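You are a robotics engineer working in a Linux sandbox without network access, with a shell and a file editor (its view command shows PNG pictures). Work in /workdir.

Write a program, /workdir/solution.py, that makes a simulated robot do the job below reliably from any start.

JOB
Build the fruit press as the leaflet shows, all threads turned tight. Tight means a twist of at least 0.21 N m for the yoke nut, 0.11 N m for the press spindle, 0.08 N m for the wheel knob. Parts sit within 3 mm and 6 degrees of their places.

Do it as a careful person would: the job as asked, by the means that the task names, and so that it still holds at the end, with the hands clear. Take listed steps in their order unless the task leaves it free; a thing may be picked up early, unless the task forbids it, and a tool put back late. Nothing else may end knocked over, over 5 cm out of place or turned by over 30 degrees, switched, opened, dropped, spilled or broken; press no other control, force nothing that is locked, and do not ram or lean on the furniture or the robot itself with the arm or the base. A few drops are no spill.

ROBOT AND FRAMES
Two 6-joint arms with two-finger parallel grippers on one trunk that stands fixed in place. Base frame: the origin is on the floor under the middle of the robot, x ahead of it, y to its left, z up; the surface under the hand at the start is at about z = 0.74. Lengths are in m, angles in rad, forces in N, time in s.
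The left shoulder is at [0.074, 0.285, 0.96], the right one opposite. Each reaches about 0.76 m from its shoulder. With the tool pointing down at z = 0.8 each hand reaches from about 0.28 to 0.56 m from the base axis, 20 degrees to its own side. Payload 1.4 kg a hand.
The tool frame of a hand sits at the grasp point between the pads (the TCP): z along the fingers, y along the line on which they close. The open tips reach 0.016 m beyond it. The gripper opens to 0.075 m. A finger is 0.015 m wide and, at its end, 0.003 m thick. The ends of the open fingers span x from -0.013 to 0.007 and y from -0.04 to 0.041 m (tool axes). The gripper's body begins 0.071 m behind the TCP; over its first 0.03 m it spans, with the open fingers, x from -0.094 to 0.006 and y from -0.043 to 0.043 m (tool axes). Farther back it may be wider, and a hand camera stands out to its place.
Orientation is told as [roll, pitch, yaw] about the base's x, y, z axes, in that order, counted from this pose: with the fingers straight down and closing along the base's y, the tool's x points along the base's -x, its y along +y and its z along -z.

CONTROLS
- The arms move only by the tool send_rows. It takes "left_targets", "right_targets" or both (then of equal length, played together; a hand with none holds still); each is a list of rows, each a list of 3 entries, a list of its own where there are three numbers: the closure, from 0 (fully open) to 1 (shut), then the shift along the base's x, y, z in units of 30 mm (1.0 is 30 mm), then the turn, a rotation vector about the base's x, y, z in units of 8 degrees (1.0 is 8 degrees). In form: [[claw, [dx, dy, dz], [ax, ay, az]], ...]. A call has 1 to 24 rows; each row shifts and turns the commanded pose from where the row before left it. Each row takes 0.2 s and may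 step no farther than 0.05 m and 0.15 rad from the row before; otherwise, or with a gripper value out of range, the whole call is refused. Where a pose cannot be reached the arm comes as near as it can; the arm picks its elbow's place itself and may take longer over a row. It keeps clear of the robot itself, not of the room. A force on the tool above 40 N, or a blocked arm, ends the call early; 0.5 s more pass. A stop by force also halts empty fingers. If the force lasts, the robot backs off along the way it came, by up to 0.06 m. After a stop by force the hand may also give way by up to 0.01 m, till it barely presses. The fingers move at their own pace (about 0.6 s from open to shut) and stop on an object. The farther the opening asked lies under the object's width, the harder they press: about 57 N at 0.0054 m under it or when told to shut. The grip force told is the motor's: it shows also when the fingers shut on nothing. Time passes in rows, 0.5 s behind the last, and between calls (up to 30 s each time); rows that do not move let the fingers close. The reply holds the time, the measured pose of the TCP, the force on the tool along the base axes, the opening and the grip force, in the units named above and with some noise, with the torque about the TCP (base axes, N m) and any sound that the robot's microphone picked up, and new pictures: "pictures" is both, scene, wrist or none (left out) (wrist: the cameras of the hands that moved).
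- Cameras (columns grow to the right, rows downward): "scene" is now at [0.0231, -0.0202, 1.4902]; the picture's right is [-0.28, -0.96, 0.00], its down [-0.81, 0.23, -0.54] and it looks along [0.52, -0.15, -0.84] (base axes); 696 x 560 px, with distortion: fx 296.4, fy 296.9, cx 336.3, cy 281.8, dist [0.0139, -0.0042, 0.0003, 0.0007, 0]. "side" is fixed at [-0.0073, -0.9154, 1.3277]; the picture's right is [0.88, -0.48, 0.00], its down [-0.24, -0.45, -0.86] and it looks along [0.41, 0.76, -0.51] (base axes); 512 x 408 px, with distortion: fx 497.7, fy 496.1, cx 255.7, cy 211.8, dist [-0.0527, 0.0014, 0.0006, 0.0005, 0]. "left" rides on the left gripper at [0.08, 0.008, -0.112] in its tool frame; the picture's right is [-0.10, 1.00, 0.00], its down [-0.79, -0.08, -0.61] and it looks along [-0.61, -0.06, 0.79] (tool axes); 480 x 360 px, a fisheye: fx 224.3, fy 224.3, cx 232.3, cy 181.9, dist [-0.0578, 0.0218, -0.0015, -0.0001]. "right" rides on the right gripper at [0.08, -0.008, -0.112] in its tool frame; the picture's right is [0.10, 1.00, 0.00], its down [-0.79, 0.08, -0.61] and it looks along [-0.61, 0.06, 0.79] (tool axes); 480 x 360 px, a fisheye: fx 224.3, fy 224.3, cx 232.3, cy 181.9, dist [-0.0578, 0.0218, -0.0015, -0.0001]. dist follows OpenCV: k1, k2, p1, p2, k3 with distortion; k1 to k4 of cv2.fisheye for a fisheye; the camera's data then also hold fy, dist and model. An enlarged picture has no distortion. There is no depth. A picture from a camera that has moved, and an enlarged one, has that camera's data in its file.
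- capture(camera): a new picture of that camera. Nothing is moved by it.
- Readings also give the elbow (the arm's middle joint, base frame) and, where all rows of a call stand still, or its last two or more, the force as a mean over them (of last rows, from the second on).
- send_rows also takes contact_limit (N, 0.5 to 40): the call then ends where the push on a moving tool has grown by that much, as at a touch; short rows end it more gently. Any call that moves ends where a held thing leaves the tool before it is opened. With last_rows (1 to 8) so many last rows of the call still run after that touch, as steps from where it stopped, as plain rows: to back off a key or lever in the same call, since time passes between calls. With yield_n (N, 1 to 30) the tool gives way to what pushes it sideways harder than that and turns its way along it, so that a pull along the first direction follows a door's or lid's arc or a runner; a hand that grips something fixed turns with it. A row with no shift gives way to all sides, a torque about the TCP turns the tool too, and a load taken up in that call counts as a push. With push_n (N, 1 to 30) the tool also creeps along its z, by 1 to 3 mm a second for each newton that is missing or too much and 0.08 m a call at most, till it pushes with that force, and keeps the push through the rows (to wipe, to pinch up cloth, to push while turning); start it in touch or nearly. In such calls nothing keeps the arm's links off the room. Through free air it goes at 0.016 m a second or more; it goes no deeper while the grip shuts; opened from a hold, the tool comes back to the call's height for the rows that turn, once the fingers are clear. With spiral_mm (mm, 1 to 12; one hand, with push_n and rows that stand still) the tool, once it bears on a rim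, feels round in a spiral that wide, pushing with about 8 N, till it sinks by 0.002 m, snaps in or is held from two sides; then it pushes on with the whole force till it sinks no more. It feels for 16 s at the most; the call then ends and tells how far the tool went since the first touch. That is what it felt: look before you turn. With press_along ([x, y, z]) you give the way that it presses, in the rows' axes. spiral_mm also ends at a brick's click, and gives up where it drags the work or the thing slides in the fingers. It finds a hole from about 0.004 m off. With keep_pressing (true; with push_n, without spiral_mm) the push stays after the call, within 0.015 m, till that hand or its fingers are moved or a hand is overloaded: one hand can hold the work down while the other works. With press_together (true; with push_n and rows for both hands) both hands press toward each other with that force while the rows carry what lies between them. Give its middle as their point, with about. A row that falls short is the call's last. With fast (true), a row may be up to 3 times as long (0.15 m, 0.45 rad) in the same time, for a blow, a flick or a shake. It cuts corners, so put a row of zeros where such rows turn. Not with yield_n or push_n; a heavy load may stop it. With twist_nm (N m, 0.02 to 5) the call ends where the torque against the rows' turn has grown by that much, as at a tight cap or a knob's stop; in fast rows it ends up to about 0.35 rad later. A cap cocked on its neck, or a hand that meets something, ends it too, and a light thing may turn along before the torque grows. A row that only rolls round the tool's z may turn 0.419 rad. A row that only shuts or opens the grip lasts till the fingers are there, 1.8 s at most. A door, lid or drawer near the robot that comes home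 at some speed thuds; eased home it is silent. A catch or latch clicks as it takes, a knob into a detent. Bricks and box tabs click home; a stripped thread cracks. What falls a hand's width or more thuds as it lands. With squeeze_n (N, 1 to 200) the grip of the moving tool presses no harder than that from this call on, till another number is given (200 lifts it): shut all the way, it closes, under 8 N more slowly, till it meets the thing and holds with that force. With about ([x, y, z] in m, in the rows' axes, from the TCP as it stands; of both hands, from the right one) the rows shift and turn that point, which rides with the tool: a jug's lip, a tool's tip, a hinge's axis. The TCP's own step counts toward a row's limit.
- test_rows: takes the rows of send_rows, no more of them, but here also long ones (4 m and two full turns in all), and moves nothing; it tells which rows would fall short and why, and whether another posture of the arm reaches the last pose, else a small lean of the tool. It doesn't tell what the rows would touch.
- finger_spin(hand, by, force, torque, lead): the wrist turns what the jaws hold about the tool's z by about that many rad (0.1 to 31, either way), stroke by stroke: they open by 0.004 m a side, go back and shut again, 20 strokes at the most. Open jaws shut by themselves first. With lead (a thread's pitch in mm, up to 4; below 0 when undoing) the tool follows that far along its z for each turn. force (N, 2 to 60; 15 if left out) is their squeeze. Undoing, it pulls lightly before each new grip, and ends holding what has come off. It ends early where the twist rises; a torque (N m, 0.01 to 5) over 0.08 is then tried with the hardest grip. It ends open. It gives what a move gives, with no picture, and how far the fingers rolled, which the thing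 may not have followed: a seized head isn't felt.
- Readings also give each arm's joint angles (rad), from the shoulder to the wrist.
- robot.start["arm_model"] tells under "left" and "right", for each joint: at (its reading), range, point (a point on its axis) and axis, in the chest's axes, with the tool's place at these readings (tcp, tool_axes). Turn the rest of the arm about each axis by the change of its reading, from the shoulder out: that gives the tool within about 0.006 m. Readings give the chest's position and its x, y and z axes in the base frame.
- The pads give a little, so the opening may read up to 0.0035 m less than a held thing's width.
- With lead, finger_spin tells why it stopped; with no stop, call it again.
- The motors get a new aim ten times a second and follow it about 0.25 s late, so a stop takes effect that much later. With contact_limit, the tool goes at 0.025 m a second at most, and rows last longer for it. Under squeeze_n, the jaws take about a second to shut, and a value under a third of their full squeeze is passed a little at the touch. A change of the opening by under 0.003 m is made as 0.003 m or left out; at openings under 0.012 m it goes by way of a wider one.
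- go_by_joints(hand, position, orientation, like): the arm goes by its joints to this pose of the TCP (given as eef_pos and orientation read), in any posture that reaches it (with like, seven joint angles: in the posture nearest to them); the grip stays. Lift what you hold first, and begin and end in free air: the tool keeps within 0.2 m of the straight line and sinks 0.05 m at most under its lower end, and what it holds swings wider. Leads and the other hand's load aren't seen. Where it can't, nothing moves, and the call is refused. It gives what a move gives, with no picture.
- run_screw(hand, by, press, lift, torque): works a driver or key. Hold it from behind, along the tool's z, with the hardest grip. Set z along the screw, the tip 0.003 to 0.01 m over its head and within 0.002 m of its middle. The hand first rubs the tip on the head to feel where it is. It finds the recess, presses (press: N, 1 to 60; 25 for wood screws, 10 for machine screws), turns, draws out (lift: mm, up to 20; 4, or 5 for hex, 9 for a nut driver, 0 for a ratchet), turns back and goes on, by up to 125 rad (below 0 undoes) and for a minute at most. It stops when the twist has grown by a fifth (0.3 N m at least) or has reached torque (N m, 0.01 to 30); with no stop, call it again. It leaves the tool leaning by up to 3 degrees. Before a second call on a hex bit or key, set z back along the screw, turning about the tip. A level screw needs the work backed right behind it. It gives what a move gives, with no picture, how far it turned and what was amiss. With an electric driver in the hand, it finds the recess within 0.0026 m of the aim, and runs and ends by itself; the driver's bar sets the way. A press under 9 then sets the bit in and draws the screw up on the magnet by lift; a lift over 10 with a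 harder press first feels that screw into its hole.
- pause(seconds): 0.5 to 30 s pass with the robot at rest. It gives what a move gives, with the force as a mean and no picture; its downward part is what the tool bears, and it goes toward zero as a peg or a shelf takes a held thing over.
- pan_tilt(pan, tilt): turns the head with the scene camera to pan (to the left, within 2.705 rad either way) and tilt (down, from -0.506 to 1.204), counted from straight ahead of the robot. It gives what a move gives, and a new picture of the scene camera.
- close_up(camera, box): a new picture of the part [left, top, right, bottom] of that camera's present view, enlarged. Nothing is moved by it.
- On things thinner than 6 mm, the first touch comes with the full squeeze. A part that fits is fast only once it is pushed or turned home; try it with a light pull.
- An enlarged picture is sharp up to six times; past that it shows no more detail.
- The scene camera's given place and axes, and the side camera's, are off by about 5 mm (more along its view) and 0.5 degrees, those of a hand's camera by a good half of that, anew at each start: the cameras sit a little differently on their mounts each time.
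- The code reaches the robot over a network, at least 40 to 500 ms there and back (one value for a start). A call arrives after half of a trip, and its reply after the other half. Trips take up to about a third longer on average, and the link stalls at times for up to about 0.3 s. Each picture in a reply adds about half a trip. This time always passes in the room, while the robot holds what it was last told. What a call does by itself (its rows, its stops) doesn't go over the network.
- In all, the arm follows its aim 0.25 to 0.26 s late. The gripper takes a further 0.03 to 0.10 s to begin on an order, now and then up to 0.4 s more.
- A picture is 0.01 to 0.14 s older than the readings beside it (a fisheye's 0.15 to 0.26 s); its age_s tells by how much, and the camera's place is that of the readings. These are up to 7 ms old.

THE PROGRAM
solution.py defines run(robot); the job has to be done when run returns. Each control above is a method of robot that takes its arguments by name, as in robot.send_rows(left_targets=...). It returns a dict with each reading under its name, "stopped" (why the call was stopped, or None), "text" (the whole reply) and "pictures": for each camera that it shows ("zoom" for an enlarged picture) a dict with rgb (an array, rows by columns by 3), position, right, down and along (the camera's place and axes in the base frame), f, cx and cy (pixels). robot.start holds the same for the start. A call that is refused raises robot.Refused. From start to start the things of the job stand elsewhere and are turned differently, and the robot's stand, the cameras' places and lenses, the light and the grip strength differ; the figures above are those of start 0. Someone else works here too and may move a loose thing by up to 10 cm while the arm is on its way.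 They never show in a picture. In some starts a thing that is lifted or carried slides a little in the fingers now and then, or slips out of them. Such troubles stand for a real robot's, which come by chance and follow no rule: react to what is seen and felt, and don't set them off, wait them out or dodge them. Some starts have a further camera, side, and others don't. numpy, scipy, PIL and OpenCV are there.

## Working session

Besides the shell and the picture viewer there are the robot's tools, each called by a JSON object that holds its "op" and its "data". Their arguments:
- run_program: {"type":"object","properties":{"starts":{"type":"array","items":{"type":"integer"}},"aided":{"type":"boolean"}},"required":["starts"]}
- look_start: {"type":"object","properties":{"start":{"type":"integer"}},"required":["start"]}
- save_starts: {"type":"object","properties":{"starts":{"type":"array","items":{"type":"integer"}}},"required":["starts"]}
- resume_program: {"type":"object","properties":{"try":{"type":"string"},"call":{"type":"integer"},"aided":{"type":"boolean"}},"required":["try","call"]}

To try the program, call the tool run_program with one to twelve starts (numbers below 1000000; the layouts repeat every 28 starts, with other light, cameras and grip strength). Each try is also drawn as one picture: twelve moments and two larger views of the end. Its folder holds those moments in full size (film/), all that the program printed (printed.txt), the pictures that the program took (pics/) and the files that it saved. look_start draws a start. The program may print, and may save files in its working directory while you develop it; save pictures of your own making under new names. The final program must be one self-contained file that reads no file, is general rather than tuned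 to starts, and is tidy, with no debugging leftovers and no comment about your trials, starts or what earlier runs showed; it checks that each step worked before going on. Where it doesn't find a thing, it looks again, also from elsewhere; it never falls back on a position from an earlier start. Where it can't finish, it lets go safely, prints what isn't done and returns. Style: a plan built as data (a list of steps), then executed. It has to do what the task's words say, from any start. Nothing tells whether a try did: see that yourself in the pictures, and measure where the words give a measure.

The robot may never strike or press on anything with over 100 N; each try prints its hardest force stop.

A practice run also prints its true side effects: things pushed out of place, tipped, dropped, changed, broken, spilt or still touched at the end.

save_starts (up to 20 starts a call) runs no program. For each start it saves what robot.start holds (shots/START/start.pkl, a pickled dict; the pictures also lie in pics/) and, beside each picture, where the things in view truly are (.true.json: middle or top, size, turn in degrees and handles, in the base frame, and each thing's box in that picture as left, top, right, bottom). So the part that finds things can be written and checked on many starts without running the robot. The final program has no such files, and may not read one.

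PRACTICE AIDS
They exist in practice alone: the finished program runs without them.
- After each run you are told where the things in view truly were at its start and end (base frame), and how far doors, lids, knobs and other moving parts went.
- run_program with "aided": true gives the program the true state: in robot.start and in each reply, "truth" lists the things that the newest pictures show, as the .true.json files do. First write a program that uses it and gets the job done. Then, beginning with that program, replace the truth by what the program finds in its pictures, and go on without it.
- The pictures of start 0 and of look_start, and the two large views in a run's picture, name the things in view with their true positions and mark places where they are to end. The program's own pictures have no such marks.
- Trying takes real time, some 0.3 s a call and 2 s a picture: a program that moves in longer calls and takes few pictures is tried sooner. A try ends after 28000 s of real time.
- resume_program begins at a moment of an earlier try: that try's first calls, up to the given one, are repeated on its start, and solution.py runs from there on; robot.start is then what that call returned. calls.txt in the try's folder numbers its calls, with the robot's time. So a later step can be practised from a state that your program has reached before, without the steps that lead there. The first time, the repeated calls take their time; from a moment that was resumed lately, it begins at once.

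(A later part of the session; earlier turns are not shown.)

```bash
cd /workdir; cat src/f_world.py src/g_head.py
```

```text
# ---------------------------------------------------------------- what is where

def doubt(shift_mm, turn_deg):
    return np.r_[np.broadcast_to(shift_mm, 3) * MM, np.broadcast_to(turn_deg, 3) * DEG]


GOOD_MATCH = 0.48
LEAST_DOUBT = doubt(0.25, 0.15)
ON_TABLE = doubt((2.5, 2.5, 0), (0, 0, 2))
SEATED = doubt((1.5, 1.5, 2), (2, 2, 2))
ROBOT_BODY = Shape([prism(rectangle(200, 840), 880, 920, place=at(60), show='')]
                   + [prism(45, 920, 1000, place=at(60, side), show='') for side in (-300, 300)])


@dataclass(eq=False)
class Thing:
    name: str
    kind: Kind
    support: 'Thing' = None     # what it rests on; None for the table
    local: np.ndarray = None    # its pose there; None while it is held or not found
    doubt: np.ndarray = None    # how far that may be off
    match: float = 0.0          # how well it fitted the last picture
    seen: int = 0               # and with how many edge points
    tight: bool = False

    @property
    def shown(self):
        return self.seen >= 12 and self.match >= GOOD_MATCH

    @property
    def pose(self):
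        return self.support.pose @ self.local if self.support else self.local

    @property
    def stack(self):
        """From what lies on the table up to the thing itself."""
        return (self.support.stack if self.support else []) + [self]

    @property
    def located(self):
        return all(thing.local is not None for thing in self.stack)

    @property
    def middle(self):
        return apply(self.pose, self.kind.shape.centre)

    def put(self, T, support, doubts):
        self.support, self.local, self.doubt = support, inv(support.pose) @ T if support else T, doubts.copy()

    def freedom(self, doubts=None):
        doubts = (self.doubt if doubts is None else doubts).copy()
        upright = tilt_of(self.pose) < 20 * DEG
        if upright and (not self.kind.looks or doubts[5] > 20 * DEG):
            doubts[5] = 0
        return Freedom(self.pose if upright else pose(self.middle), np.diag(doubts)[:, doubts > 0])


class Terrain:
    """The height of whatever stands on and around the table, as seen from straight above."""
    CORNER, CELLS, UNIT = np.array([-0.2, -0.95]), (1200, 1800), 0.25 * MM

    def __init__(self, floor, placed):
        self.heights, self.widened = floor.copy(), {}
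        for shape, T in placed:
            for solid in shape.solids:
                corners = (apply(T, solid.skin)[:, :2] - self.CORNER) / MM
                low = np.maximum(corners.min(0).astype(int) - 1, 0)
                high = np.minimum(corners.max(0).astype(int) + 3, self.CELLS)
                x, y = np.meshgrid(*(self.CORNER[k] + np.arange(low[k], high[k]) * MM for k in (0, 1)), indexing='ij')
                patch = self.heights[low[0]:high[0], low[1]:high[1]]
                patch[:] = np.maximum(patch, (solid.heights(T, x, y) - TABLE_Z) / self.UNIT)

    def above(self, points, margin):
        """How far the points lie above the highest thing within the margin (mm) around them."""
        cell = 1 if margin <= 8 else 3 if margin <= 20 else 6
        if margin not in self.widened:
            coarse = cv2.dilate(self.heights, np.ones((cell, cell)))[::cell, ::cell]
            across = 2 * int(round(margin / cell)) + 1
            self.widened[margin] = cv2.dilate(coarse, cv2.getStructuringElement(cv2.MORPH_ELLIPSE, (across, across)))
        heights = self.widened[margin]
        index = np.clip((points[..., :2] - self.CORNER) / (cell * MM) + 0.5, 0, np.array(heights.shape) - 1).astype(int)
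        return points[..., 2] - TABLE_Z - heights[index[..., 0], index[..., 1]] * self.UNIT

    def clear(self, points, margin, below=None):
        return self.above(points, margin).min() > (margin if below is None else below) * MM


class World:
    """The things of the job, and the room around them."""

    def __init__(self):
        self.base, self.rack, self.holder = Thing('press base', BASE), Thing('rack', RACK), Thing('holder', HOLDER)
        self.staves = [Thing(f'stave {k + 1}', STAVE, self.rack, slot, doubt((0.5, 2, 0), (0.5, 1, 1)))
                       for k, slot in enumerate(RACK_SLOTS)]
        self.spindle = Thing('spindle', SPINDLE, self.holder, at(z=HOLDER_FLOOR), doubt((0.7, 0.7, 0.5), (2, 2, 45)))
        self.sieve, self.hoop, self.block = Thing('sieve', SIEVE), Thing('hoop', HOOP), Thing('press block', BLOCK)
        self.cap, self.yoke, self.wheel = Thing('thrust cap', CAP), Thing('yoke', YOKE), Thing('hand wheel', WHEEL)
        self.nuts, self.knob = [Thing('first nut', NUT), Thing('second nut', NUT)], Thing('knob', KNOB)
        self.things = [self.base, self.rack, self.sieve, self.hoop, self.block, self.yoke, self.holder, self.wheel,
                       self.cap, *self.nuts, self.knob, self.spindle, *self.staves]
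        self.floor = np.zeros(Terrain.CELLS, np.int16)
        self.table = self.spare = None

    def located(self, but=()):
        return [thing for thing in self.things if thing.located and not set(thing.stack) & set(but)]

    def homes(self, thing):
        """The places that are made to keep a thing of this kind."""
        if thing.kind is STAVE:
            return [Place(self.rack, slot, ((16 * MM, MM),)) for slot in RACK_SLOTS]
        return [Place(self.holder, at(z=HOLDER_FLOOR), ((26 * MM, 0.6 * MM),))] if thing.kind is SPINDLE else []

    def terrain(self, but=(), more=(), walls=True):
        return Terrain(self.floor * walls, [(thing.kind.shape, thing.pose) for thing in self.located(but)] + list(more))

    def read_room(self, view):
        """Finds the table; what stands behind its last visible part counts as a wall."""
        cell = 5
        x, y = np.meshgrid(*(Terrain.CORNER[k] + np.arange(2, Terrain.CELLS[k], cell) * MM for k in (0, 1)),
                           indexing='ij')
        points, eye = np.c_[x.ravel(), y.ravel(), np.full(x.size, TABLE_Z + MM)], view.pose[:3, 3]
        pixels, palette = view.project(points), Palette(view)
        shows = ((palette.mask(['table']) > 0.25) & (palette.light > -0.9)).astype(np.uint8)
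        columns, rows = np.clip(pixels, 0, view.size - 1).round().astype(int).T
        bare = cv2.morphologyEx(shows, cv2.MORPH_OPEN, np.ones((3, 3)))[rows, columns] & view.inside(pixels)
        bare &= ~hidden(points, eye, [Item(ROBOT_BODY, np.eye(4))]) & (points[:, 0] > 0.1)
        covered = hidden(points, eye, [Item(thing.kind.shape, thing.pose) for thing in self.located()])
        covered = cv2.dilate(covered.reshape(x.shape).astype(np.uint8), np.ones((5, 5)))
        labels = cv2.connectedComponents(cv2.morphologyEx(bare.reshape(x.shape) | covered, cv2.MORPH_OPEN,
                                                          np.ones((5, 5))), connectivity=4)[1].ravel()
        table = labels == np.bincount(labels[labels > 0]).argmax()
        away = norm(points[:, :2] - eye[:2], axis=1)
        sector = np.degrees(np.arctan2(points[:, 1] - eye[1], points[:, 0] - eye[0])).round().astype(int) % 360
        farthest = np.zeros(360)
        np.maximum.at(farthest, sector[table], away[table])
        beyond = (away > farthest[sector] + 0.005) & (farthest[sector] > 0)
        walls = np.kron(beyond.reshape(x.shape), np.ones((cell, cell))) * 0.6 / Terrain.UNIT
        self.floor = Terrain(walls.astype(np.int16), [(ROBOT_BODY, np.eye(4))]).heights
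        self.table = points[table] - UP * MM
        if self.located():
            planes = ConvexHull(np.vstack([apply(thing.pose, thing.kind.shape.skin[::5])[:, :2]
                                           for thing in self.located()])).equations
            table &= (points[:, :2] @ planes[:, :2].T + planes[:, 2]).max(1) < 0.05
            self.spare = cv2.distanceTransform(table.reshape(x.shape).astype(np.uint8), cv2.DIST_L2, 5) * cell * MM

    def room_around(self, points):
        """How much safe table there is around the points."""
        index = np.clip((points[..., :2] - Terrain.CORNER) / (5 * MM), 0, np.array(self.spare.shape) - 1).astype(int)
        return self.spare[index[..., 0], index[..., 1]]

    def in_view(self, view, but=()):
        def shows(thing):
            toward = thing.middle - view.pose[:3, 3]
            return (toward @ view.pose[:3, 2] > -thing.kind.shape.radius
                    and view.inside(view.project(apply(thing.pose, thing.kind.shape.skin[::7]))).any())
        return [thing for thing in self.located(but) if shows(thing)]

    def screens(self, view, but=()):
        return [Item(thing.kind.shape, thing.pose) for thing in self.in_view(view, but)] + [Item(ROBOT_BODY, np.eye(4))]

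    def fit(self, view, camera, screens=(), wanted=()):
        """Fits the camera and the things in view to a picture, and takes over what fitted well.

        The wanted things are searched for one by one if need be. Gives the fit, or None where nothing fitted."""
        things, screens = self.in_view(view), [*screens, Item(ROBOT_BODY, np.eye(4))]
        for thing in self.things:
            thing.seen, thing.match = 0, 0.0
        if not things:
            return None
        free = {below: below.freedom() for thing in things for below in thing.stack}
        items = {thing: Item(thing.kind.shape, thing.pose, tuple(free[below] for below in thing.stack))
                 for thing in things}

        def fit_of(some, after=None):
            others = [Item(thing.kind.shape, thing.pose) for thing in things if thing not in some]
            return Fit(view, [items[thing] for thing in some], camera, screens + others, after)

        def fitting():
            return [thing for thing in things if items[thing].seen >= 12 and items[thing].match >= GOOD_MATCH]
        rigid = Fit(view, [Item(thing.kind.shape, thing.pose) for thing in things], camera, screens).search()
        fit = fit_of(things).start_from(rigid).refine((6, 3.5, 2))
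        fit = fit_of(fitting()).start_from(fit).refine((3, 2)) if fitting() else None
        for thing in wanted:
            if thing in things and items[thing].seen >= 12 and thing not in fitting():
                alone = fit_of([thing], fit).search()
                fit = alone if thing in fitting() else fit
        moves = {}
        for thing, item in items.items():
            thing.seen, thing.match = item.seen, item.match
        for thing in {below for thing in fitting() for below in thing.stack}:
            moves[thing] = inv(thing.pose) @ fit.moved(free[thing]) @ thing.pose
        for thing, move in moves.items():
            left = np.sqrt(free[thing].spread ** 2 @ np.diag(fit.covariance)[fit.columns[free[thing]]])
            thing.local = thing.local @ move
            thing.doubt = np.where(left > 0, np.maximum(left, np.minimum(LEAST_DOUBT, thing.doubt)), thing.doubt)
        return fit

    def group(self, thing):
        """The shape and the colours of a thing with all that rests on it."""
        def relative(other):
            return np.eye(4) if other is thing else relative(other.support) @ other.local
        members = [other for other in self.things if thing in other.stack
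                   and all(link.local is not None for link in other.stack[len(thing.stack):])]
        if len(members) == 1:
            return thing.kind.shape, thing.kind.colours, thing.kind.looks
        return (Shape([solid.moved(relative(other)) for other in members for solid in other.kind.shape.solids]),
                {colour for other in members for colour in other.kind.colours}, 1)

    def best_turn(self, view, shape, T, turns, screens, doubts):
        """Fits a shape at T with each of the turns about its z; gives the best item, with its fitted pose."""
        items = []
        for turn in turns:
            start = T @ at(R=rz(turn))
            item = Item(shape, start, (Freedom(pose(T[:3, 3]), np.diag(doubts)[:, doubts > 0]),))
            item.pose = Fit(view, [item], None, screens).refine((6, 4, 2.5)).pose_of(item)
            items.append(item)
        return max(items, key=lambda item: item.match)

    def find_turn(self, thing, view, screens):
        """Tries a thing at all its turns in a picture that shows it from near by."""
        turns = np.arange(thing.kind.twins) * 2 * np.pi / thing.kind.twins / thing.kind.looks
        doubts = np.r_[thing.doubt[:5], 5 * DEG]
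        item = self.best_turn(view, thing.kind.shape, thing.pose, turns, self.screens(view, [thing]) + screens, doubts)
        if item.match >= GOOD_MATCH:
            thing.put(item.pose, thing.support, doubts)

    def find(self, thing, view, palette, screens=(), fallen=False):
        """Looks for a thing all over the table in a picture; true where it is found."""
        shape, colours, looks = self.group(thing)
        mask, screens = palette.mask(colours), self.screens(view, [thing]) + list(screens)
        terrain, places = self.terrain([thing], walls=False), ground_grid(0.008)
        places = places[terrain.above(places, 6) > -MM]
        doubts, best = doubt((3, 3, 0), (0, 0, 4)), (0.0, None, None)
        for rest in (np.eye(4), *(thing.kind.rests if fallen else ())):
            upright = rest[2, 2] > 0.99
            for T in candidates(view, mask, shape, rest, looks if upright else 1, places):
                item = self.best_turn(view, shape, T, [0], screens, doubts)
                share = colour_share(view, mask, shape, item.pose, rest, screens)
                whole = Fit(view, [Item(shape, item.pose)]).count()
                free = np.mean(terrain.above(apply(item.pose, shape.skin), 0) > -2 * MM)
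                if DEBUG: print(thing.name,item.pose[:2,3],round(item.match,2),round(share,2),item.seen,whole,round(free,2))
                if item.seen > 0.4 * whole and share > 0.3 and free > 0.85 and item.match + 0.4 * share > best[0]:
                    best = (item.match + 0.4 * share, item, upright)
        _, item, upright = best
        if item and upright and thing.kind.twins > 1:
            turns = np.arange(thing.kind.twins) * 2 * np.pi / thing.kind.twins / max(looks, 1)
            item = self.best_turn(view, shape, item.pose, turns, screens, doubts)
        if item is None or item.match < LEAST_MATCH[thing.kind]:
            return False
        thing.put(item.pose, None, ON_TABLE)
        return True


# ---------------------------------------------------------------- the head camera

class Head:
    """Surveys the table. The arms have to be out of the way."""
    TILE = np.array([232, 187])      # px of the whole picture that one enlarged picture covers

    def __init__(self, robot, world):
        self.robot, self.world = robot, world
        self.error, self.doubt = np.eye(4), doubt(5, 0.5)

    def _view(self, picture):
        view = View(picture)
        view.pose = view.pose @ self.error
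        return view

    def whole(self):
        return self._view(self.robot.capture(camera='scene')['pictures']['scene'])

    def enlarged(self, whole, points):
        """An enlarged picture that holds all these points."""
        pixels = whole.project(points)
        low, high = np.maximum(pixels.min(0) - 8, 0), np.minimum(pixels.max(0) + 8, whole.size)
        counts = np.ceil((high - low) / (self.TILE - 4)).astype(int)
        first = np.clip((low + high - counts * (self.TILE - 4)) / 2, 0, None)
        corners = [np.minimum(first + np.array(index) * (self.TILE - 4), whole.size - self.TILE)
                   for index in np.ndindex(*counts)]
        return self._view(stitched([self.robot.close_up(camera='scene', box=np.r_[corner, corner + self.TILE].tolist())
                                    ['pictures']['zoom'] for corner in corners]))

    def align(self, view):
        """Fits the camera and the known things to a picture."""
        camera = Freedom(view.pose, np.diag(self.doubt))
        fit = self.world.fit(view, camera)
        if fit:
            aligned = fit.moved(camera) @ view.pose
            self.error, view.pose, self.doubt = self.error @ inv(view.pose) @ aligned, aligned, doubt(2, 0.2)

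    def survey(self):
        """Looks all over the table, for every thing that lies on it."""
        world, whole = self.world, self.whole()
        world.read_room(whole)
        near = np.min([norm(world.table[:, :2] - SHOULDER[hand][:2], axis=1) for hand in HANDS], 0) < 0.76
        view = self.enlarged(whole, world.table[near & (np.abs(world.table[:, 1]) < 0.7)])
        palette = Palette(view)
        for thing in world.things:
            if thing.support is None:
                world.find(thing, view, palette)
        for thing in world.located():
            if thing.support is None:
                thing.doubt = doubt((8, 8, 0), (0, 0, 2))
        self.align(view)
        whole.pose = view.pose
        world.read_room(whole)
```

```bash
cd /workdir; cat src/h_arm.py src/k_plan.py
```

```text
# ---------------------------------------------------------------- the hand

PAD = np.array([0.5, 0, -10]) * MM      # the middle of the pads
WIDEST = 75 * MM
FINGER_SECTIONS = ((-16, 4, 2.8), (0, 17, 5), (12, 29, 8), (30, 47, 14), (70, 95, 26))     # z, back edge, thickness
FINGER_OUTLINE = np.array([(35, 0, 28), (25.1, 0, 14), (17.8, 0, 2), (9.2, 0, -8), (4, 0, -13.6), (-7, 0, -13.6),
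                           (-7, 2.7, -13.6), (-7, 3.7, -8), (-7, 5, -1), (-7, 6.2, 6), (-7, 7.7, 14), (-7, 11.9, 24)])


def finger_shape(side):
    return Shape([hull([(x, side * y, z) for z, back, thickness in pair for x in (-7, back) for y in (0, thickness)])
                  for pair in zip(FINGER_SECTIONS, FINGER_SECTIONS[1:])])


FINGERS = {side: finger_shape(side) for side in (-1, 1)}
FINGER_TIPS = {side: Shape(FINGERS[side].solids[:1]).cloud(2.5 * MM) for side in (-1, 1)}
FINGER_BACKS = {side: Shape(FINGERS[side].solids[1:]).cloud(6 * MM) for side in (-1, 1)}
PALM = Shape([prism(rectangle(100, 86), 70, 101, place=at(44), show=''), prism(30, 101, 190, place=at(44), show='')])
PALM_CLOUD = np.vstack([PALM.cloud(9 * MM), Shape([prism(rectangle(34, 44), 108, 140, place=at(-86))]).cloud(7 * MM)])


def hand_clouds(opening):
    """Points on the fingertips, and on the rest of the hand."""
    tips, backs = (np.vstack([cloud[side] + [0, side * opening / 2, 0] for side in cloud])
                   for cloud in (FINGER_TIPS, FINGER_BACKS))
    return tips, np.vstack([backs, PALM_CLOUD])


# ---------------------------------------------------------------- an arm

class Calibration:
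    """Where a hand truly is at given motor angles: a Kalman filter on the arm's errors, fed by the hand's camera."""
    OFFSET, PLAY, SCALE, DRIFT, STAND, TOOL = (slice(6 * k, 6 * k + 6) for k in range(6))
    MIDDLE, PIVOT = np.array([0, 0.3, 1.5, 1.2, 0, 0]), pose((0.45, -0.1, TABLE_Z))
    WANDER = np.array([2, 2.5, 3, 4, 4, 4]) * 1e-3

    def __init__(self, hand):
        self.hand, self.last, self.looks = hand, self.MIDDLE, 0
        self.errors = np.zeros(36)
        self.errors[self.PLAY] = -0.004
        self.covariance = np.diag(np.r_[np.array([1.2, 1.2, 1.5, 2.5, 2.5, 2.5]) * DEG, [0.004] * 6, [0.008] * 6,
                                        self.WANDER, doubt((6, 6, 1.5), (0.1, 0.1, 0.5)), doubt(1, 0.3)] ** 2)

    def _stand(self):
        return self.PIVOT @ offset(self.errors[self.STAND]) @ inv(self.PIVOT)

    def _true(self, joints):
        e = self.errors
        return joints + e[self.OFFSET] + e[self.DRIFT] + e[self.SCALE] * (joints - self.MIDDLE)

    def pose_at(self, joints):
        return self._stand() @ forward(self.hand, self._true(joints)) @ offset(self.errors[self.TOOL])

    def joints_for(self, T):
        true = inverse(self.hand, inv(self._stand()) @ T @ inv(offset(self.errors[self.TOOL])))
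        return true - (self._true(true) - true) / (1 + self.errors[self.SCALE])

    def freedom(self, motors, sides):
        """Readies the filter for a picture; gives how far the hand may be from where it is thought to be."""
        kept = np.ones(36)
        kept[self.DRIFT] = 0.9 * np.exp(-norm(motors - self.last) / 0.6)
        self.errors, self.covariance, self.last = self.errors * kept, self.covariance * np.outer(kept, kept), motors
        self.covariance[self.DRIFT, self.DRIFT] += np.diag(self.WANDER ** 2 * (1 - kept[self.DRIFT] ** 2))
        joints = motors + self.errors[self.PLAY] * sides
        T = self.pose_at(joints)
        J = np.kron(np.eye(2), T[:3, :3].T) @ jacobian(self.hand, self._true(joints))
        self._rates = np.hstack([J, J * sides, J * (joints - self.MIDDLE), J, adjoint(inv(T) @ self.PIVOT), np.eye(6)])
        return Freedom(T, np.linalg.cholesky(self._rates @ self.covariance @ self._rates.T
                                             + np.diag(doubt(0.1, 0.03) ** 2)))

    def learn(self, sides, free, amounts, covariance):
        """Takes in the fit of the freedom that was given out last."""
        gain = self.covariance @ self._rates.T @ inv(free.spread).T
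        seen = free.motion(amounts) @ free.pivot
        for _ in range(2):
            miss = twist_of(inv(self.pose_at(self.last + self.errors[self.PLAY] * sides)) @ seen)
            self.errors = self.errors + gain @ np.linalg.solve(free.spread, miss)
        self.covariance = self.covariance - gain @ (np.eye(6) - covariance) @ gain.T
        self.looks += 1


class Blocked(Failed):
    """A move ended early."""


class Arm:
    """Moves one arm. Friction and play make each joint trail its command on the side it last moved from."""
    FRICTION = np.array([5, 15, 12, 9, 7, 7]) * 1e-3        # rad
    STIFFNESS = np.array([80, 80, 80, 10, 10, 10])          # N m / rad
    BACK_OFF = np.array([6, 8, 8, 10, 10, 10]) * 1e-3       # rad

    def __init__(self, robot, hand):
        self.robot, self.hand, self.calibration = robot, hand, Calibration(hand)
        self.sides, self.closure, self.parked = np.zeros(6), 0.0, False
        self.held = self.hold = self.held_width = None      # the thing in the hand, its pose there, its width
        self.take(robot.start)
        self.aim, self.target, self.farthest = forward(hand, self.motors), self.joints, self.joints
        self.lens = View(robot.start['pictures'][hand])
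        self.mount = inv(self.aim) @ self.lens.pose

    def take(self, reply):
        roll, pitch, yaw = reply[f'{self.hand}_orientation']
        self.motors = inverse(self.hand, pose(reply[f'{self.hand}_eef_pos'], rz(yaw) @ ry(pitch) @ rx(roll)))
        self.opening = reply[f'{self.hand}_width']
        self.force, self.moment = (np.array(reply[f'{self.hand}_{name}']) for name in ('force', 'moment'))
        return reply

    @property
    def play(self):
        return self.calibration.errors[Calibration.PLAY]

    @property
    def joints(self):
        return self.motors + self.play * self.sides

    @property
    def pose(self):
        return self.calibration.pose_at(self.joints)

    def joints_for(self, T):
        return self.calibration.joints_for(T)

    def _rows(self, command, fast):
        """The rows from the present aim to the pose at these motor angles."""
        goal = forward(self.hand, np.clip(command, JOINT_LOW - [0, 0, 0.1, 0, 0, 0], JOINT_HIGH))
        shift, turn = goal[:3, 3] - self.aim[:3, 3], rlog(goal[:3, :3] @ self.aim[:3, :3].T)
        count = int(max(norm(shift) / 0.0495, norm(turn) / 0.149) / (3 if fast else 1)) + 1
        self.aim = goal
        return [[self.closure, (shift / count / 0.03).tolist(), (turn / count / (8 * DEG)).tolist()]] * count

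    def _command(self, joints, lead=0.0):
        return joints + (self.FRICTION - self.play) * self.sides + lead

    def _send(self, rows, **options):
        for first in range(0, len(rows), 24):
            reply = self.take(self.robot.send_rows(**{f'{self.hand}_targets': rows[first:first + 24]}, **options))
            if reply['stopped']:
                self.resume(1.0)
                raise Blocked(f"the {self.hand} arm {reply['stopped']}")

    def resume(self, share):
        """After a move through free air: takes the place where the arm came to rest as that of its command."""
        self.aim = blend(self.aim, forward(self.hand, self._command(self.joints)), share)
        self.target = self.farthest = self.joints

    def follow(self, path, exact=True, lead=0.0, still=0, **options):
        """Goes through these joint angles. lead is added to the commands, for a force to be borne."""
        rows, self.parked = [], False
        for joints in path:
            sides = np.where((joints - self.farthest) * self.sides < -0.002, -self.sides, self.sides)
            sides = np.where(sides == 0, np.sign(joints - self.target), sides)
            self.farthest = np.where((joints - self.farthest) * sides > 0, joints, self.farthest)
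            turned, self.sides = (sides != self.sides).any(), sides
            if turned and exact:
                rows += self._rows(self._command(self.target, lead), options.get('fast'))
            rows += self._rows(self._command(joints, lead), options.get('fast'))
            self.target = joints
        self._send(rows + [[self.closure, [0, 0, 0], [0, 0, 0]]] * still, **options)

    def straight(self, T, step=0.02):
        """The joint angles along a straight way from the last target to T."""
        start = self.calibration.pose_at(self.target)
        twist = twist_of(inv(start) @ T)
        count = int(max(norm(twist[:3]) / step, norm(twist[3:]) / 0.1)) + 1
        path = self.joints_for(np.array([blend(start, T, (k + 1) / count) for k in range(count)]))
        if joint_room(path).min() < -0.05:
            raise Failed(f'the {self.hand} arm does not reach that far')
        return list(path)

    def run_up(self, T):
        """The last two steps to T, such that each joint arrives the way it will go on when the hand is lowered."""
        joints = self.joints_for(T)
        onward = self.joints_for(raised(T, -0.01)) - joints
        sides = np.where(np.abs(onward) > 0.002, np.sign(onward), [1, 1, 1, -1, -1, 1])
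        return [joints - sides * self.BACK_OFF, joints]

    def miss(self, T):
        """How far the pads, and what they hold, are from where they would be with the hand at T."""
        points = np.vstack([PAD, apply(self.hold, self.held.kind.shape.skin[::9])]) if self.held else PAD[None]
        return norm(apply(self.pose, points) - apply(T, points), axis=1).max()

    def arrive(self, path, T):
        """Goes along the path and on to T, which is in free air."""
        self.follow([*path, *self.run_up(T)], exact=False, still=1)
        self.resume(0.4 if self.miss(T) < 2.5 * MM else 0.8)

    def settle(self, T, tolerance=2 * MM, tries=2):
        """Brings the hand straight to T, which is in free air, till it is within the tolerance."""
        for _ in range(tries):
            self.arrive(self.straight(T)[:-1], T)
            if self.miss(T) < tolerance:
                break

    def set_opening(self, opening):
        """Takes effect with the next move."""
        self.closure = float(np.clip(1 - opening / WIDEST, 0, 1))

    def jaws(self, opening):
        self.set_opening(opening)
        self._send([[self.closure, [0, 0, 0], [0, 0, 0]]])

    def cloud(self, opening=None):
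        """Points all over the hand and what it holds."""
        held = [apply(self.hold, self.held.kind.shape.skin)] if self.held else []
        return np.vstack([*hand_clouds(opening or self.opening), *held])

    def screens(self):
        """The hand itself, which hides a part of its camera's view."""
        T = self.pose
        return [Item(PALM, T, rides=True)] + [Item(FINGERS[side], T @ pose((0, side * self.opening / 2, 0)), rides=True)
                                              for side in FINGERS]

    def picture(self, points=None, least=100):
        """A picture of the hand's camera: the whole, or enlarged to hold these points and the least px around."""
        if points is None:
            view = View(self.robot.capture(camera=self.hand)['pictures'][self.hand])
        else:
            self.lens.pose = self.pose @ self.mount
            pixels = self.lens.project(points)
            low, high = pixels.min(0) - 8, pixels.max(0) + 8
            half = np.clip((high - low).max() / 2, least / 2, 100)
            middle = np.clip((low + high) / 2, self.lens.centre - (165, 150) + half, self.lens.centre + (165, 150) - half)
            box = np.r_[middle - half, middle + half].tolist()
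            view = View(self.robot.close_up(camera=self.hand, box=box)['pictures']['zoom'])
        view.pose = self.pose @ self.mount
        return view

    def find_fingers(self):
        """Measures how the camera sits on the hand, by the outline of the fingers; true where that worked."""
        self.jaws(0.07)
        view = self.picture(np.array([apply(self.pose, (0, side * 0.04, 0)) for side in FINGERS]), 150)
        outlines = [Item(Shape([wire((FINGER_OUTLINE + [0, self.opening / MM / 2, 0]) * [1, side, 1])]), self.pose)
                    for side in FINGERS]
        camera = freedom(view.pose, (2, 2, 3), 0.2)
        fit = Fit(view, outlines, camera).search()
        if min(item.match for item in outlines) < 0.55:
            return False
        self.mount = inv(self.pose) @ fit.moved(camera) @ view.pose
        return True


# ---------------------------------------------------------------- the plan

@dataclass
class Step:
    text: str
    thing: Thing
    places: list                # any of these that is still free will do


def make_plan(world):
    """The steps of the leaflet, in its order."""
    def places(support, poses, gates_mm, thread=None):
        return [Place(support, local, tuple(np.array(gates_mm) * MM), thread) for local in poses]
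    base, sieve, spindle = world.base, world.sieve, world.spindle
    pocket_depth, cap_top = SIEVE_TOP - SIEVE_FLOOR, DISH_FLOOR + SIEVE_FLOOR + BLOCK_TOP - CAP_SOCKET + CAP_HEIGHT
    pockets = places(sieve, around(10, at(STAVE_RING, z=SIEVE_FLOOR)), [(STAVE_LENGTH, 4), (pocket_depth, 1)])
    studs = places(base, around(2, at(POST_X, z=POST_SHOULDER + YOKE_TOP)), [(0, 0.6)],
                   Thread(0.21, (STUD_TOP - POST_SHOULDER - YOKE_TOP) * MM, 1.5 * MM))
    spindle_thread = Thread(0.11, (POST_SHOULDER + BUSH_TOP - THREAD_FOOT - cap_top) * MM, 4 * MM)
    knob_thread = Thread(0.08, (SPINDLE_TOP - HEX_TOP - HUB_TOP) * MM, 1.5 * MM)
    return [
        Step('lay the sieve in the dish', sieve, places(base, [at(z=DISH_FLOOR)], [(4.1, 1.5)])),
        *[Step(f'stand {stave.name} in a pocket', stave, pockets)
          for stave in sorted(world.staves, key=lambda stave: -stave.middle[0])],
        Step('set the hoop over the staves', world.hoop,
             places(sieve, [at(z=SIEVE_FLOOR + STAVE_LENGTH - HOOP_SKIRT)], [(HOOP_SKIRT, 1.5)])),
        Step('lower the block into the basket', world.block,
             places(sieve, [at(z=SIEVE_FLOOR)], [(STAVE_LENGTH + 3, 3), (pocket_depth, 2.5)])),
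        Step('set the cap on the block', world.cap, places(world.block, [at(z=BLOCK_TOP - CAP_SOCKET)], [(CAP_SOCKET, 1)])),
        Step('lay the yoke on the posts', world.yoke,
             places(base, [at(z=POST_SHOULDER)], [(STUD_TOP - POST_SHOULDER, 0.6)])),
        *[Step(f'screw the {nut.name} tight', nut, studs) for nut in world.nuts],
        Step('screw the spindle down tight', spindle, places(base, [at(z=cap_top)], [(THREAD_FOOT, 1)], spindle_thread)),
        Step('set the wheel on the spindle', world.wheel,
             places(spindle, [at(z=HEX_TOP)], [(SPINDLE_TOP - HEX_TOP, 2.5), (SQUARE_TOP - HEX_TOP, 0.6)])),
        Step('screw the knob tight', world.knob, places(spindle, [at(z=HEX_TOP + HUB_TOP)], [(0, 0.6)], knob_thread))]
```

```bash
cd /workdir; cat src/i_planner.py
```

```text
# ---------------------------------------------------------------- planning moves

@dataclass
class Thread:
    torque: float               # N m that count as tight
    travel: float               # from where it starts to where it is tight
    pitch: float


@dataclass(eq=False)
class Place:
    """Where a thing is to go."""
    support: Thing              # None for the table
    local: np.ndarray           # the pose there
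    gates: tuple = ()           # where the thing enters something on its way down: height over the place, and play
    thread: Thread = None

    @property
    def pose(self):
        return self.support.pose @ self.local if self.support else self.local

    @property
    def entry(self):
        """Where the thing is set down; a threaded one goes on from there by turning."""
        return raised(self.pose, self.thread.travel if self.thread else 0)


@dataclass
class Grasp:
    arm: Arm
    pose: np.ndarray            # of the hand
    turn: float                 # of the pinch about the thing's z, a multiple of its fold
    width: float                # of the thing between the pads
    gap: float                  # beside it, for each finger on its way in and out
    cost: float
    firm: bool                  # or a makeshift

    @property
    def opening(self):
        return self.width + 2 * self.gap


@dataclass
class Move:
    take: Grasp
    give: Grasp
    place: Place
    cost: float

    @property
    def fold(self):
        """How the thing will be turned in its place."""
        return at(R=rz(self.give.turn - self.take.turn))


def cheapest(options):
    return min(filter(None, options), key=lambda option: option.cost, default=None)


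def turned_about(T, centre, angle):
    """The pose T, turned about the upright through the centre."""
    return pose(centre, rz(angle)) @ pose(-centre) @ T


class Planner:
    TILTS = np.arange(-70, 71, 10) * DEG                    # of the hand on a thing, about the closing line
    GAPS = ((10 * MM, 0.0), (6 * MM, 0.4), (3.5 * MM, 1.5))     # and their costs
    LEAST_ROOM, TRAVEL_HEIGHT, HANDOVER_COST = 0.03, 0.11, 3.0
    TUCKED = np.array([-0.15, 1.2, 1.45, 0.0])              # the joints between azimuth and roll

    def __init__(self, world, arms):
        self.world, self.arms = world, arms

    @staticmethod
    def arm_clear(arm, joints, terrain):
        elbow, knuckle, wrist = chain(arm.hand, joints)[1][2:5]
        return terrain.clear(np.vstack([np.linspace(elbow, knuckle, 7)[2:], wrist]), 45)

    def hand_fits(self, arm, T, opening, terrain):
        tips, rest = hand_clouds(opening)
        return (terrain.clear(apply(T, tips), 2, 0.5) and terrain.clear(apply(T, rest), 4, 2)
                and self.arm_clear(arm, arm.joints_for(T), terrain))

    @staticmethod
    def rise(points, terrain, margin=8):
        """How far the points have to be lifted to be clear of everything."""
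        return max(0.0, margin * MM - terrain.above(points, margin).min())

    def headroom(self, arm, T, cloud, terrain):
        """How high over T the hand is well clear of everything, as far as it reaches."""
        heights = np.linspace(0, self.rise(apply(T, cloud), terrain, 15), 12)
        room = joint_room(arm.joints_for(np.array([raised(T, height) for height in heights])))
        return heights[np.argmax(np.r_[room[1:], -1] < 0.01)]

    @staticmethod
    def holding(arm, T, grasp):
        """The pose of the hand at which the thing in it is at T; a round thing may be turned any way."""
        hand = T @ inv(arm.hold)
        return hand if arm.held.kind.looks else turned_about(hand, T[:3, 3], yaw_of(grasp.pose @ inv(hand)))

    def sweep(self, arm, T, centre, way, limit=3.3):
        """How far the hand can turn from T about the upright through the centre, that way round."""
        angles = np.arange(0.1, limit, 0.1)
        room = joint_room(arm.joints_for(np.array([turned_about(T, centre, way * angle) for angle in angles])))
        return 0.1 * np.argmax(np.r_[room, -1] < self.LEAST_ROOM)

    def grasps(self, kind, T, terrain, rise, threaded=False, only=None):
        """For each arm and way to hold a thing at T, the best grasp from which the hand can rise that far."""
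        styles = list(itertools.product(kind.pinches + kind.makeshifts, (0, np.pi) if kind.looks else (0,), self.TILTS))
        firm = len(styles) * len(kind.pinches) // len(kind.pinches + kind.makeshifts)
        holds = np.array([frame @ at(R=rz(flip) @ ry(-tilt)) @ pose(-PAD) for (frame, _), flip, tilt in styles])
        poses = T @ np.array(around(kind.folds, at()))[:, None] @ holds
        lifted, lean = pose(UP * rise) @ poses, np.arccos(np.clip(poses[..., 2, 2], -1, 1))
        found = {}
        for arm in self.arms:
            joints = arm.joints_for(poses)
            room = np.minimum(joint_room(joints), joint_room(arm.joints_for(lifted)))
            costs = (lean / (25 * DEG)) ** 2 + 0.25 / (room.clip(0, 0.5) + 0.05) + 0.1 * joints[..., 5] ** 2 * (not threaded)
            for fold, style in sorted(zip(*np.nonzero((room > self.LEAST_ROOM) & (lean < 62 * DEG))), key=costs.item):
                hand, cost, width = poses[fold, style], costs[fold, style], styles[style][0][1]
                best = found.get((arm, style))
                if (best and best.cost <= cost) or (only is not None and (arm, style) not in only):
                    continue
                cost += style >= firm
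                if threaded:
                    stroke = self.sweep(arm, hand, T[:3, 3], -1)
                    cost += 3.3 - stroke if stroke >= 1.2 else np.inf
                for gap, more in self.GAPS:
                    if cost + more < (best.cost if best else np.inf) and self.hand_fits(arm, hand, width + 2 * gap, terrain):
                        found[arm, style] = Grasp(arm, hand, 2 * np.pi * fold / kind.folds, width, gap, cost + more, style < firm)
                        break
        return found

    def grasps_at(self, thing, T, without, threaded=False, only=None):
        """The grasps on a thing at T, given the terrain without it."""
        shape = thing.kind.shape
        rise = self.rise(apply(T, shape.skin), without)
        return self.grasps(thing.kind, T, Terrain(without.heights, [(shape, T)]), rise, threaded, only)

    @staticmethod
    def pair(takes, gives, place):
        return cheapest(Move(take, gives[key], place, take.cost + gives[key].cost)
                        for key, take in takes.items() if key in gives)

    def stops(self, thing, without, spacing=0.045):
        """Free places where a thing can stand for a while."""
        shape = thing.kind.shape
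        spots = ground_grid(spacing)
        spots = spots[self.world.room_around(spots) > 0.05]
        turns = np.arange(4) * np.pi / 4 if thing.kind.folds == 2 else [0]
        places = [Place(None, flat(x, y, turn)) for x, y, _ in spots for turn in turns]
        places = [place for place in places if without.clear(apply(place.pose, shape.skin), 18, -1)
                  and self.world.room_around(apply(place.pose, shape.skin)).min() > 0.025]
        homes = [home for home in self.world.homes(thing) if without.clear(apply(home.pose, shape.skin * 0.8), 0, -3)]
        return homes + places

    def move(self, thing, places):
        """The next move that brings a thing to one of the places: straight, or to a stop where it is taken anew."""
        without = self.world.terrain([thing])
        takes = self.grasps_at(thing, thing.pose, without)
        gives = {place: {key: grasp for key, grasp in self.grasps_at(thing, place.entry, without, bool(place.thread)).items()
                         if grasp.firm} for place in places}
        ends = [grasp for grasps in gives.values() for grasp in grasps.values()]
        if not takes or not ends:
            raise Failed(f'no hand gets at the {thing.name}' if ends else f'no hand gets the {thing.name} to its place')
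        best = cheapest(self.pair(takes, gives[place], place) for place in places)
        easiest = cheapest(takes.values()), cheapest(ends)
        if not best or best.cost > sum(grasp.cost for grasp in easiest) + self.HANDOVER_COST + 1.5:
            stops = sorted(self.stops(thing, without), key=lambda stop: (stop.support is None) * 0.1 + max(
                abs(norm(stop.pose[:2, 3] - SHOULDER[grasp.arm.hand][:2]) - 0.36) for grasp in easiest))
            for stop in stops[:16]:
                there = self.grasps_at(thing, stop.pose, without)
                first = self.pair(takes, there, stop)
                second = cheapest(self.pair(there, gives[place], place) for place in places)
                if first and second:
                    first.cost += second.cost + self.HANDOVER_COST + 3 * (thing.kind.topples and stop.support is None)
                    best = cheapest([best, first])
        if not best:
            raise Failed(f'there is no way to bring the {thing.name} to its place')
        return best

    def move_aside(self, thing, keep_free, goal):
        """A move that takes a thing off the ground that these shapes cover, to where it is handy for the goal."""
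        without = self.world.terrain([thing])
        takes = self.grasps_at(thing, thing.pose, without)
        shoulder = min(SHOULDER.values(), key=lambda shoulder: norm(shoulder - goal))
        stops = sorted(self.stops(thing, Terrain(without.heights, keep_free), 0.025),
                       key=lambda stop: abs(norm(stop.pose[:2, 3] - shoulder[:2]) - 0.33)
                       + 0.3 * norm(stop.pose[:3, 3] - thing.pose[:3, 3]))
        after = Terrain(without.heights, keep_free[-1:])
        for stop in stops:
            move = self.pair(takes, self.grasps_at(thing, stop.pose, after, only=takes), stop)
            if move and move.cost < cheapest(takes.values()).cost + 4:
                return move
        raise Failed(f'there is no room for the {thing.name}')

    def site(self):
        """Where to pull the base so that the hands reach over it, and what lies in the way."""
        world = self.world
        start, outline = world.base.pose, apply(world.base.pose, BASE.shape.cloud(8 * MM)) * [1, 1, 0] + UP * TABLE_Z
        near_rack = min(HANDS, key=lambda hand: norm(SHOULDER[hand] - world.rack.middle))
        loose = [thing for thing in world.located([world.base, world.rack, world.holder])]
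        fixed = world.terrain([world.base, *loose], walls=False)
        skins = {thing: apply(thing.pose, thing.kind.shape.skin[::3]) * [1, 1, 0] + UP * TABLE_Z for thing in loose}
        footprint = Terrain(0 * world.floor, [(BASE.shape, start)])

        def reach_cost(point):
            away = {hand: norm(point[:2] - SHOULDER[hand][:2]) for hand in HANDS}
            return 40 * max(0, min(away.values()) - 0.385) + 15 * max(0, away[near_rack] - 0.41)
        best = (reach_cost(start[:3, 3]) - 0.4, start, [])
        for angle in yaw_of(start) + np.r_[30:151:5, 210:331:5] * DEG:
            in_way = set()
            for shift in np.outer(np.arange(0.01, 0.3, 0.01), heading(angle)):
                if world.room_around(start[:3, 3] + shift) < 0.07 or not fixed.clear(outline + shift, 15, -1):
                    break
                in_way |= {thing for thing in loose if not footprint.clear(skins[thing] - shift, 15, -1)}
                cost = reach_cost(start[:3, 3] + shift) + 2 * norm(shift) + sum(
                    0.1 + 10 * thing.kind.shape.radius for thing in in_way)
                if cost < best[0]:
                    best = (cost, shifted(start, shift), [thing for thing in loose if thing in in_way])
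        return best[1:]

    def pull(self, goal):
        """A grasp on the base's rim, on the side toward the goal."""
        base, terrain = self.world.base, self.world.terrain()
        shift = goal[:3, 3] - base.pose[:3, 3]
        options = []
        for pinch_place in itertools.product(BASE.pinches, around(2, at())):
            (frame, width), side = pinch_place
            askew = abs(wrap(bearing(apply(base.pose @ side, frame[:3, 3]) - base.pose[:3, 3]) - bearing(shift)))
            if askew < 16 * DEG:
                rim = Kind('rim', BASE.shape, (), 1, 1, ((side @ frame, width),))
                ends = self.grasps(rim, goal, self.world.terrain([base], [(BASE.shape, goal)]), 0.03)
                move = self.pair(self.grasps(rim, base.pose, terrain, 0.03), ends, None)
                options += [(move.cost + 10 * askew, move.take)] if move else []
        if not options:
            raise Failed('no hand gets at the rim of the press base')
        return min(options, key=lambda option: option[0])[1]

    def outlook(self, arm, point, side=0.0):
        """A pose well over everything from which the hand's camera looks at the point, turned about that far aside."""
        terrain, cloud = self.world.terrain(), np.vstack(hand_clouds(WIDEST))
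        turns = sorted(np.arange(-180, 180, 20) * DEG, key=lambda turn: abs(turn - side))
        for turn, height, tilt in itertools.product(turns, (0.22, 0.17, 0.26), (0, 20 * DEG, -20 * DEG)):
            R = rz(bearing(point - SHOULDER[arm.hand]) + turn) @ ry(-tilt)
            ray = R @ arm.mount[:3, 2]
            T = pose(point + ray * height / ray[2], R)
            joints = arm.joints_for(T)
            if (joint_room(joints) > 0.1 and terrain.clear(apply(T, cloud), 45 if arm.calibration.looks < 2 else 20)
                    and self.arm_clear(arm, joints, terrain)):
                return T
        return None

    def route(self, arm, T, opening=None):
        """Joint angles that lead to T: straight up, across above everything, and straight down."""
        terrain, begin = self.world.terrain(), arm.calibration.pose_at(arm.target)
        cloud = arm.cloud(opening)
        if joint_room(arm.joints_for(T)) < -0.03:
            raise Failed(f'the {arm.hand} arm does not reach that far')
        far = norm(T[:2, 3] - begin[:2, 3]) > 0.05

        def upward(end, cloud, margin, spare):
            points = apply(end, cloud)
            needed = self.rise(points, terrain, margin)
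            wanted = max(needed + spare, far * (TABLE_Z + self.TRAVEL_HEIGHT - points[:, 2].min()))
            heights = np.linspace(0, wanted, int(np.ceil(wanted / 0.02)) + 1)
            path = arm.joints_for(np.array([raised(end, height) for height in heights]))
            reached = np.argmax(np.r_[joint_room(path[1:]), -1] < 0)
            return list(path[:reached + 1]) if heights[reached] >= needed - 2 * MM else None

        def across(corners, margin):
            path = []
            for a, b in zip(corners, corners[1:]):
                ends = [forward(arm.hand, joints) for joints in (a, (a + b) / 2, b)]
                steps = [twist_of(inv(A) @ B) for A, B in zip(ends, ends[1:])]
                count = int(sum(max(norm(step[:3]) / 0.042, norm(step[3:]) / 0.13) for step in steps)) + 1
                fine = np.linspace(a, b, 3 * count + 1)[1:]
                if not all(terrain.clear(apply(arm.calibration.pose_at(joints), cloud), margin, margin - 2)
                           and self.arm_clear(arm, joints, terrain) for joints in fine):
                    return None
                path += list(fine[2::3])
            return path

        for margin, spare in itertools.product((15, 8, 3), (0.0, 0.05)):
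            up, down = upward(begin, arm.cloud(), margin, spare), upward(T, cloud, margin, spare)
            for share in (0, 0.2, 0.4, 0.7, 1) if up and down else ():
                corners = [end + share * (np.r_[end[0], self.TUCKED, end[5]] - end) for end in (up[-1], down[-1])]
                path = across([up[-1], *(corners if share else ()), down[-1]], margin)
                if path:
                    return up[1:], path + down[::-1] * (len(down) > 1)
        raise Failed(f'the {arm.hand} arm finds no clear way')
```

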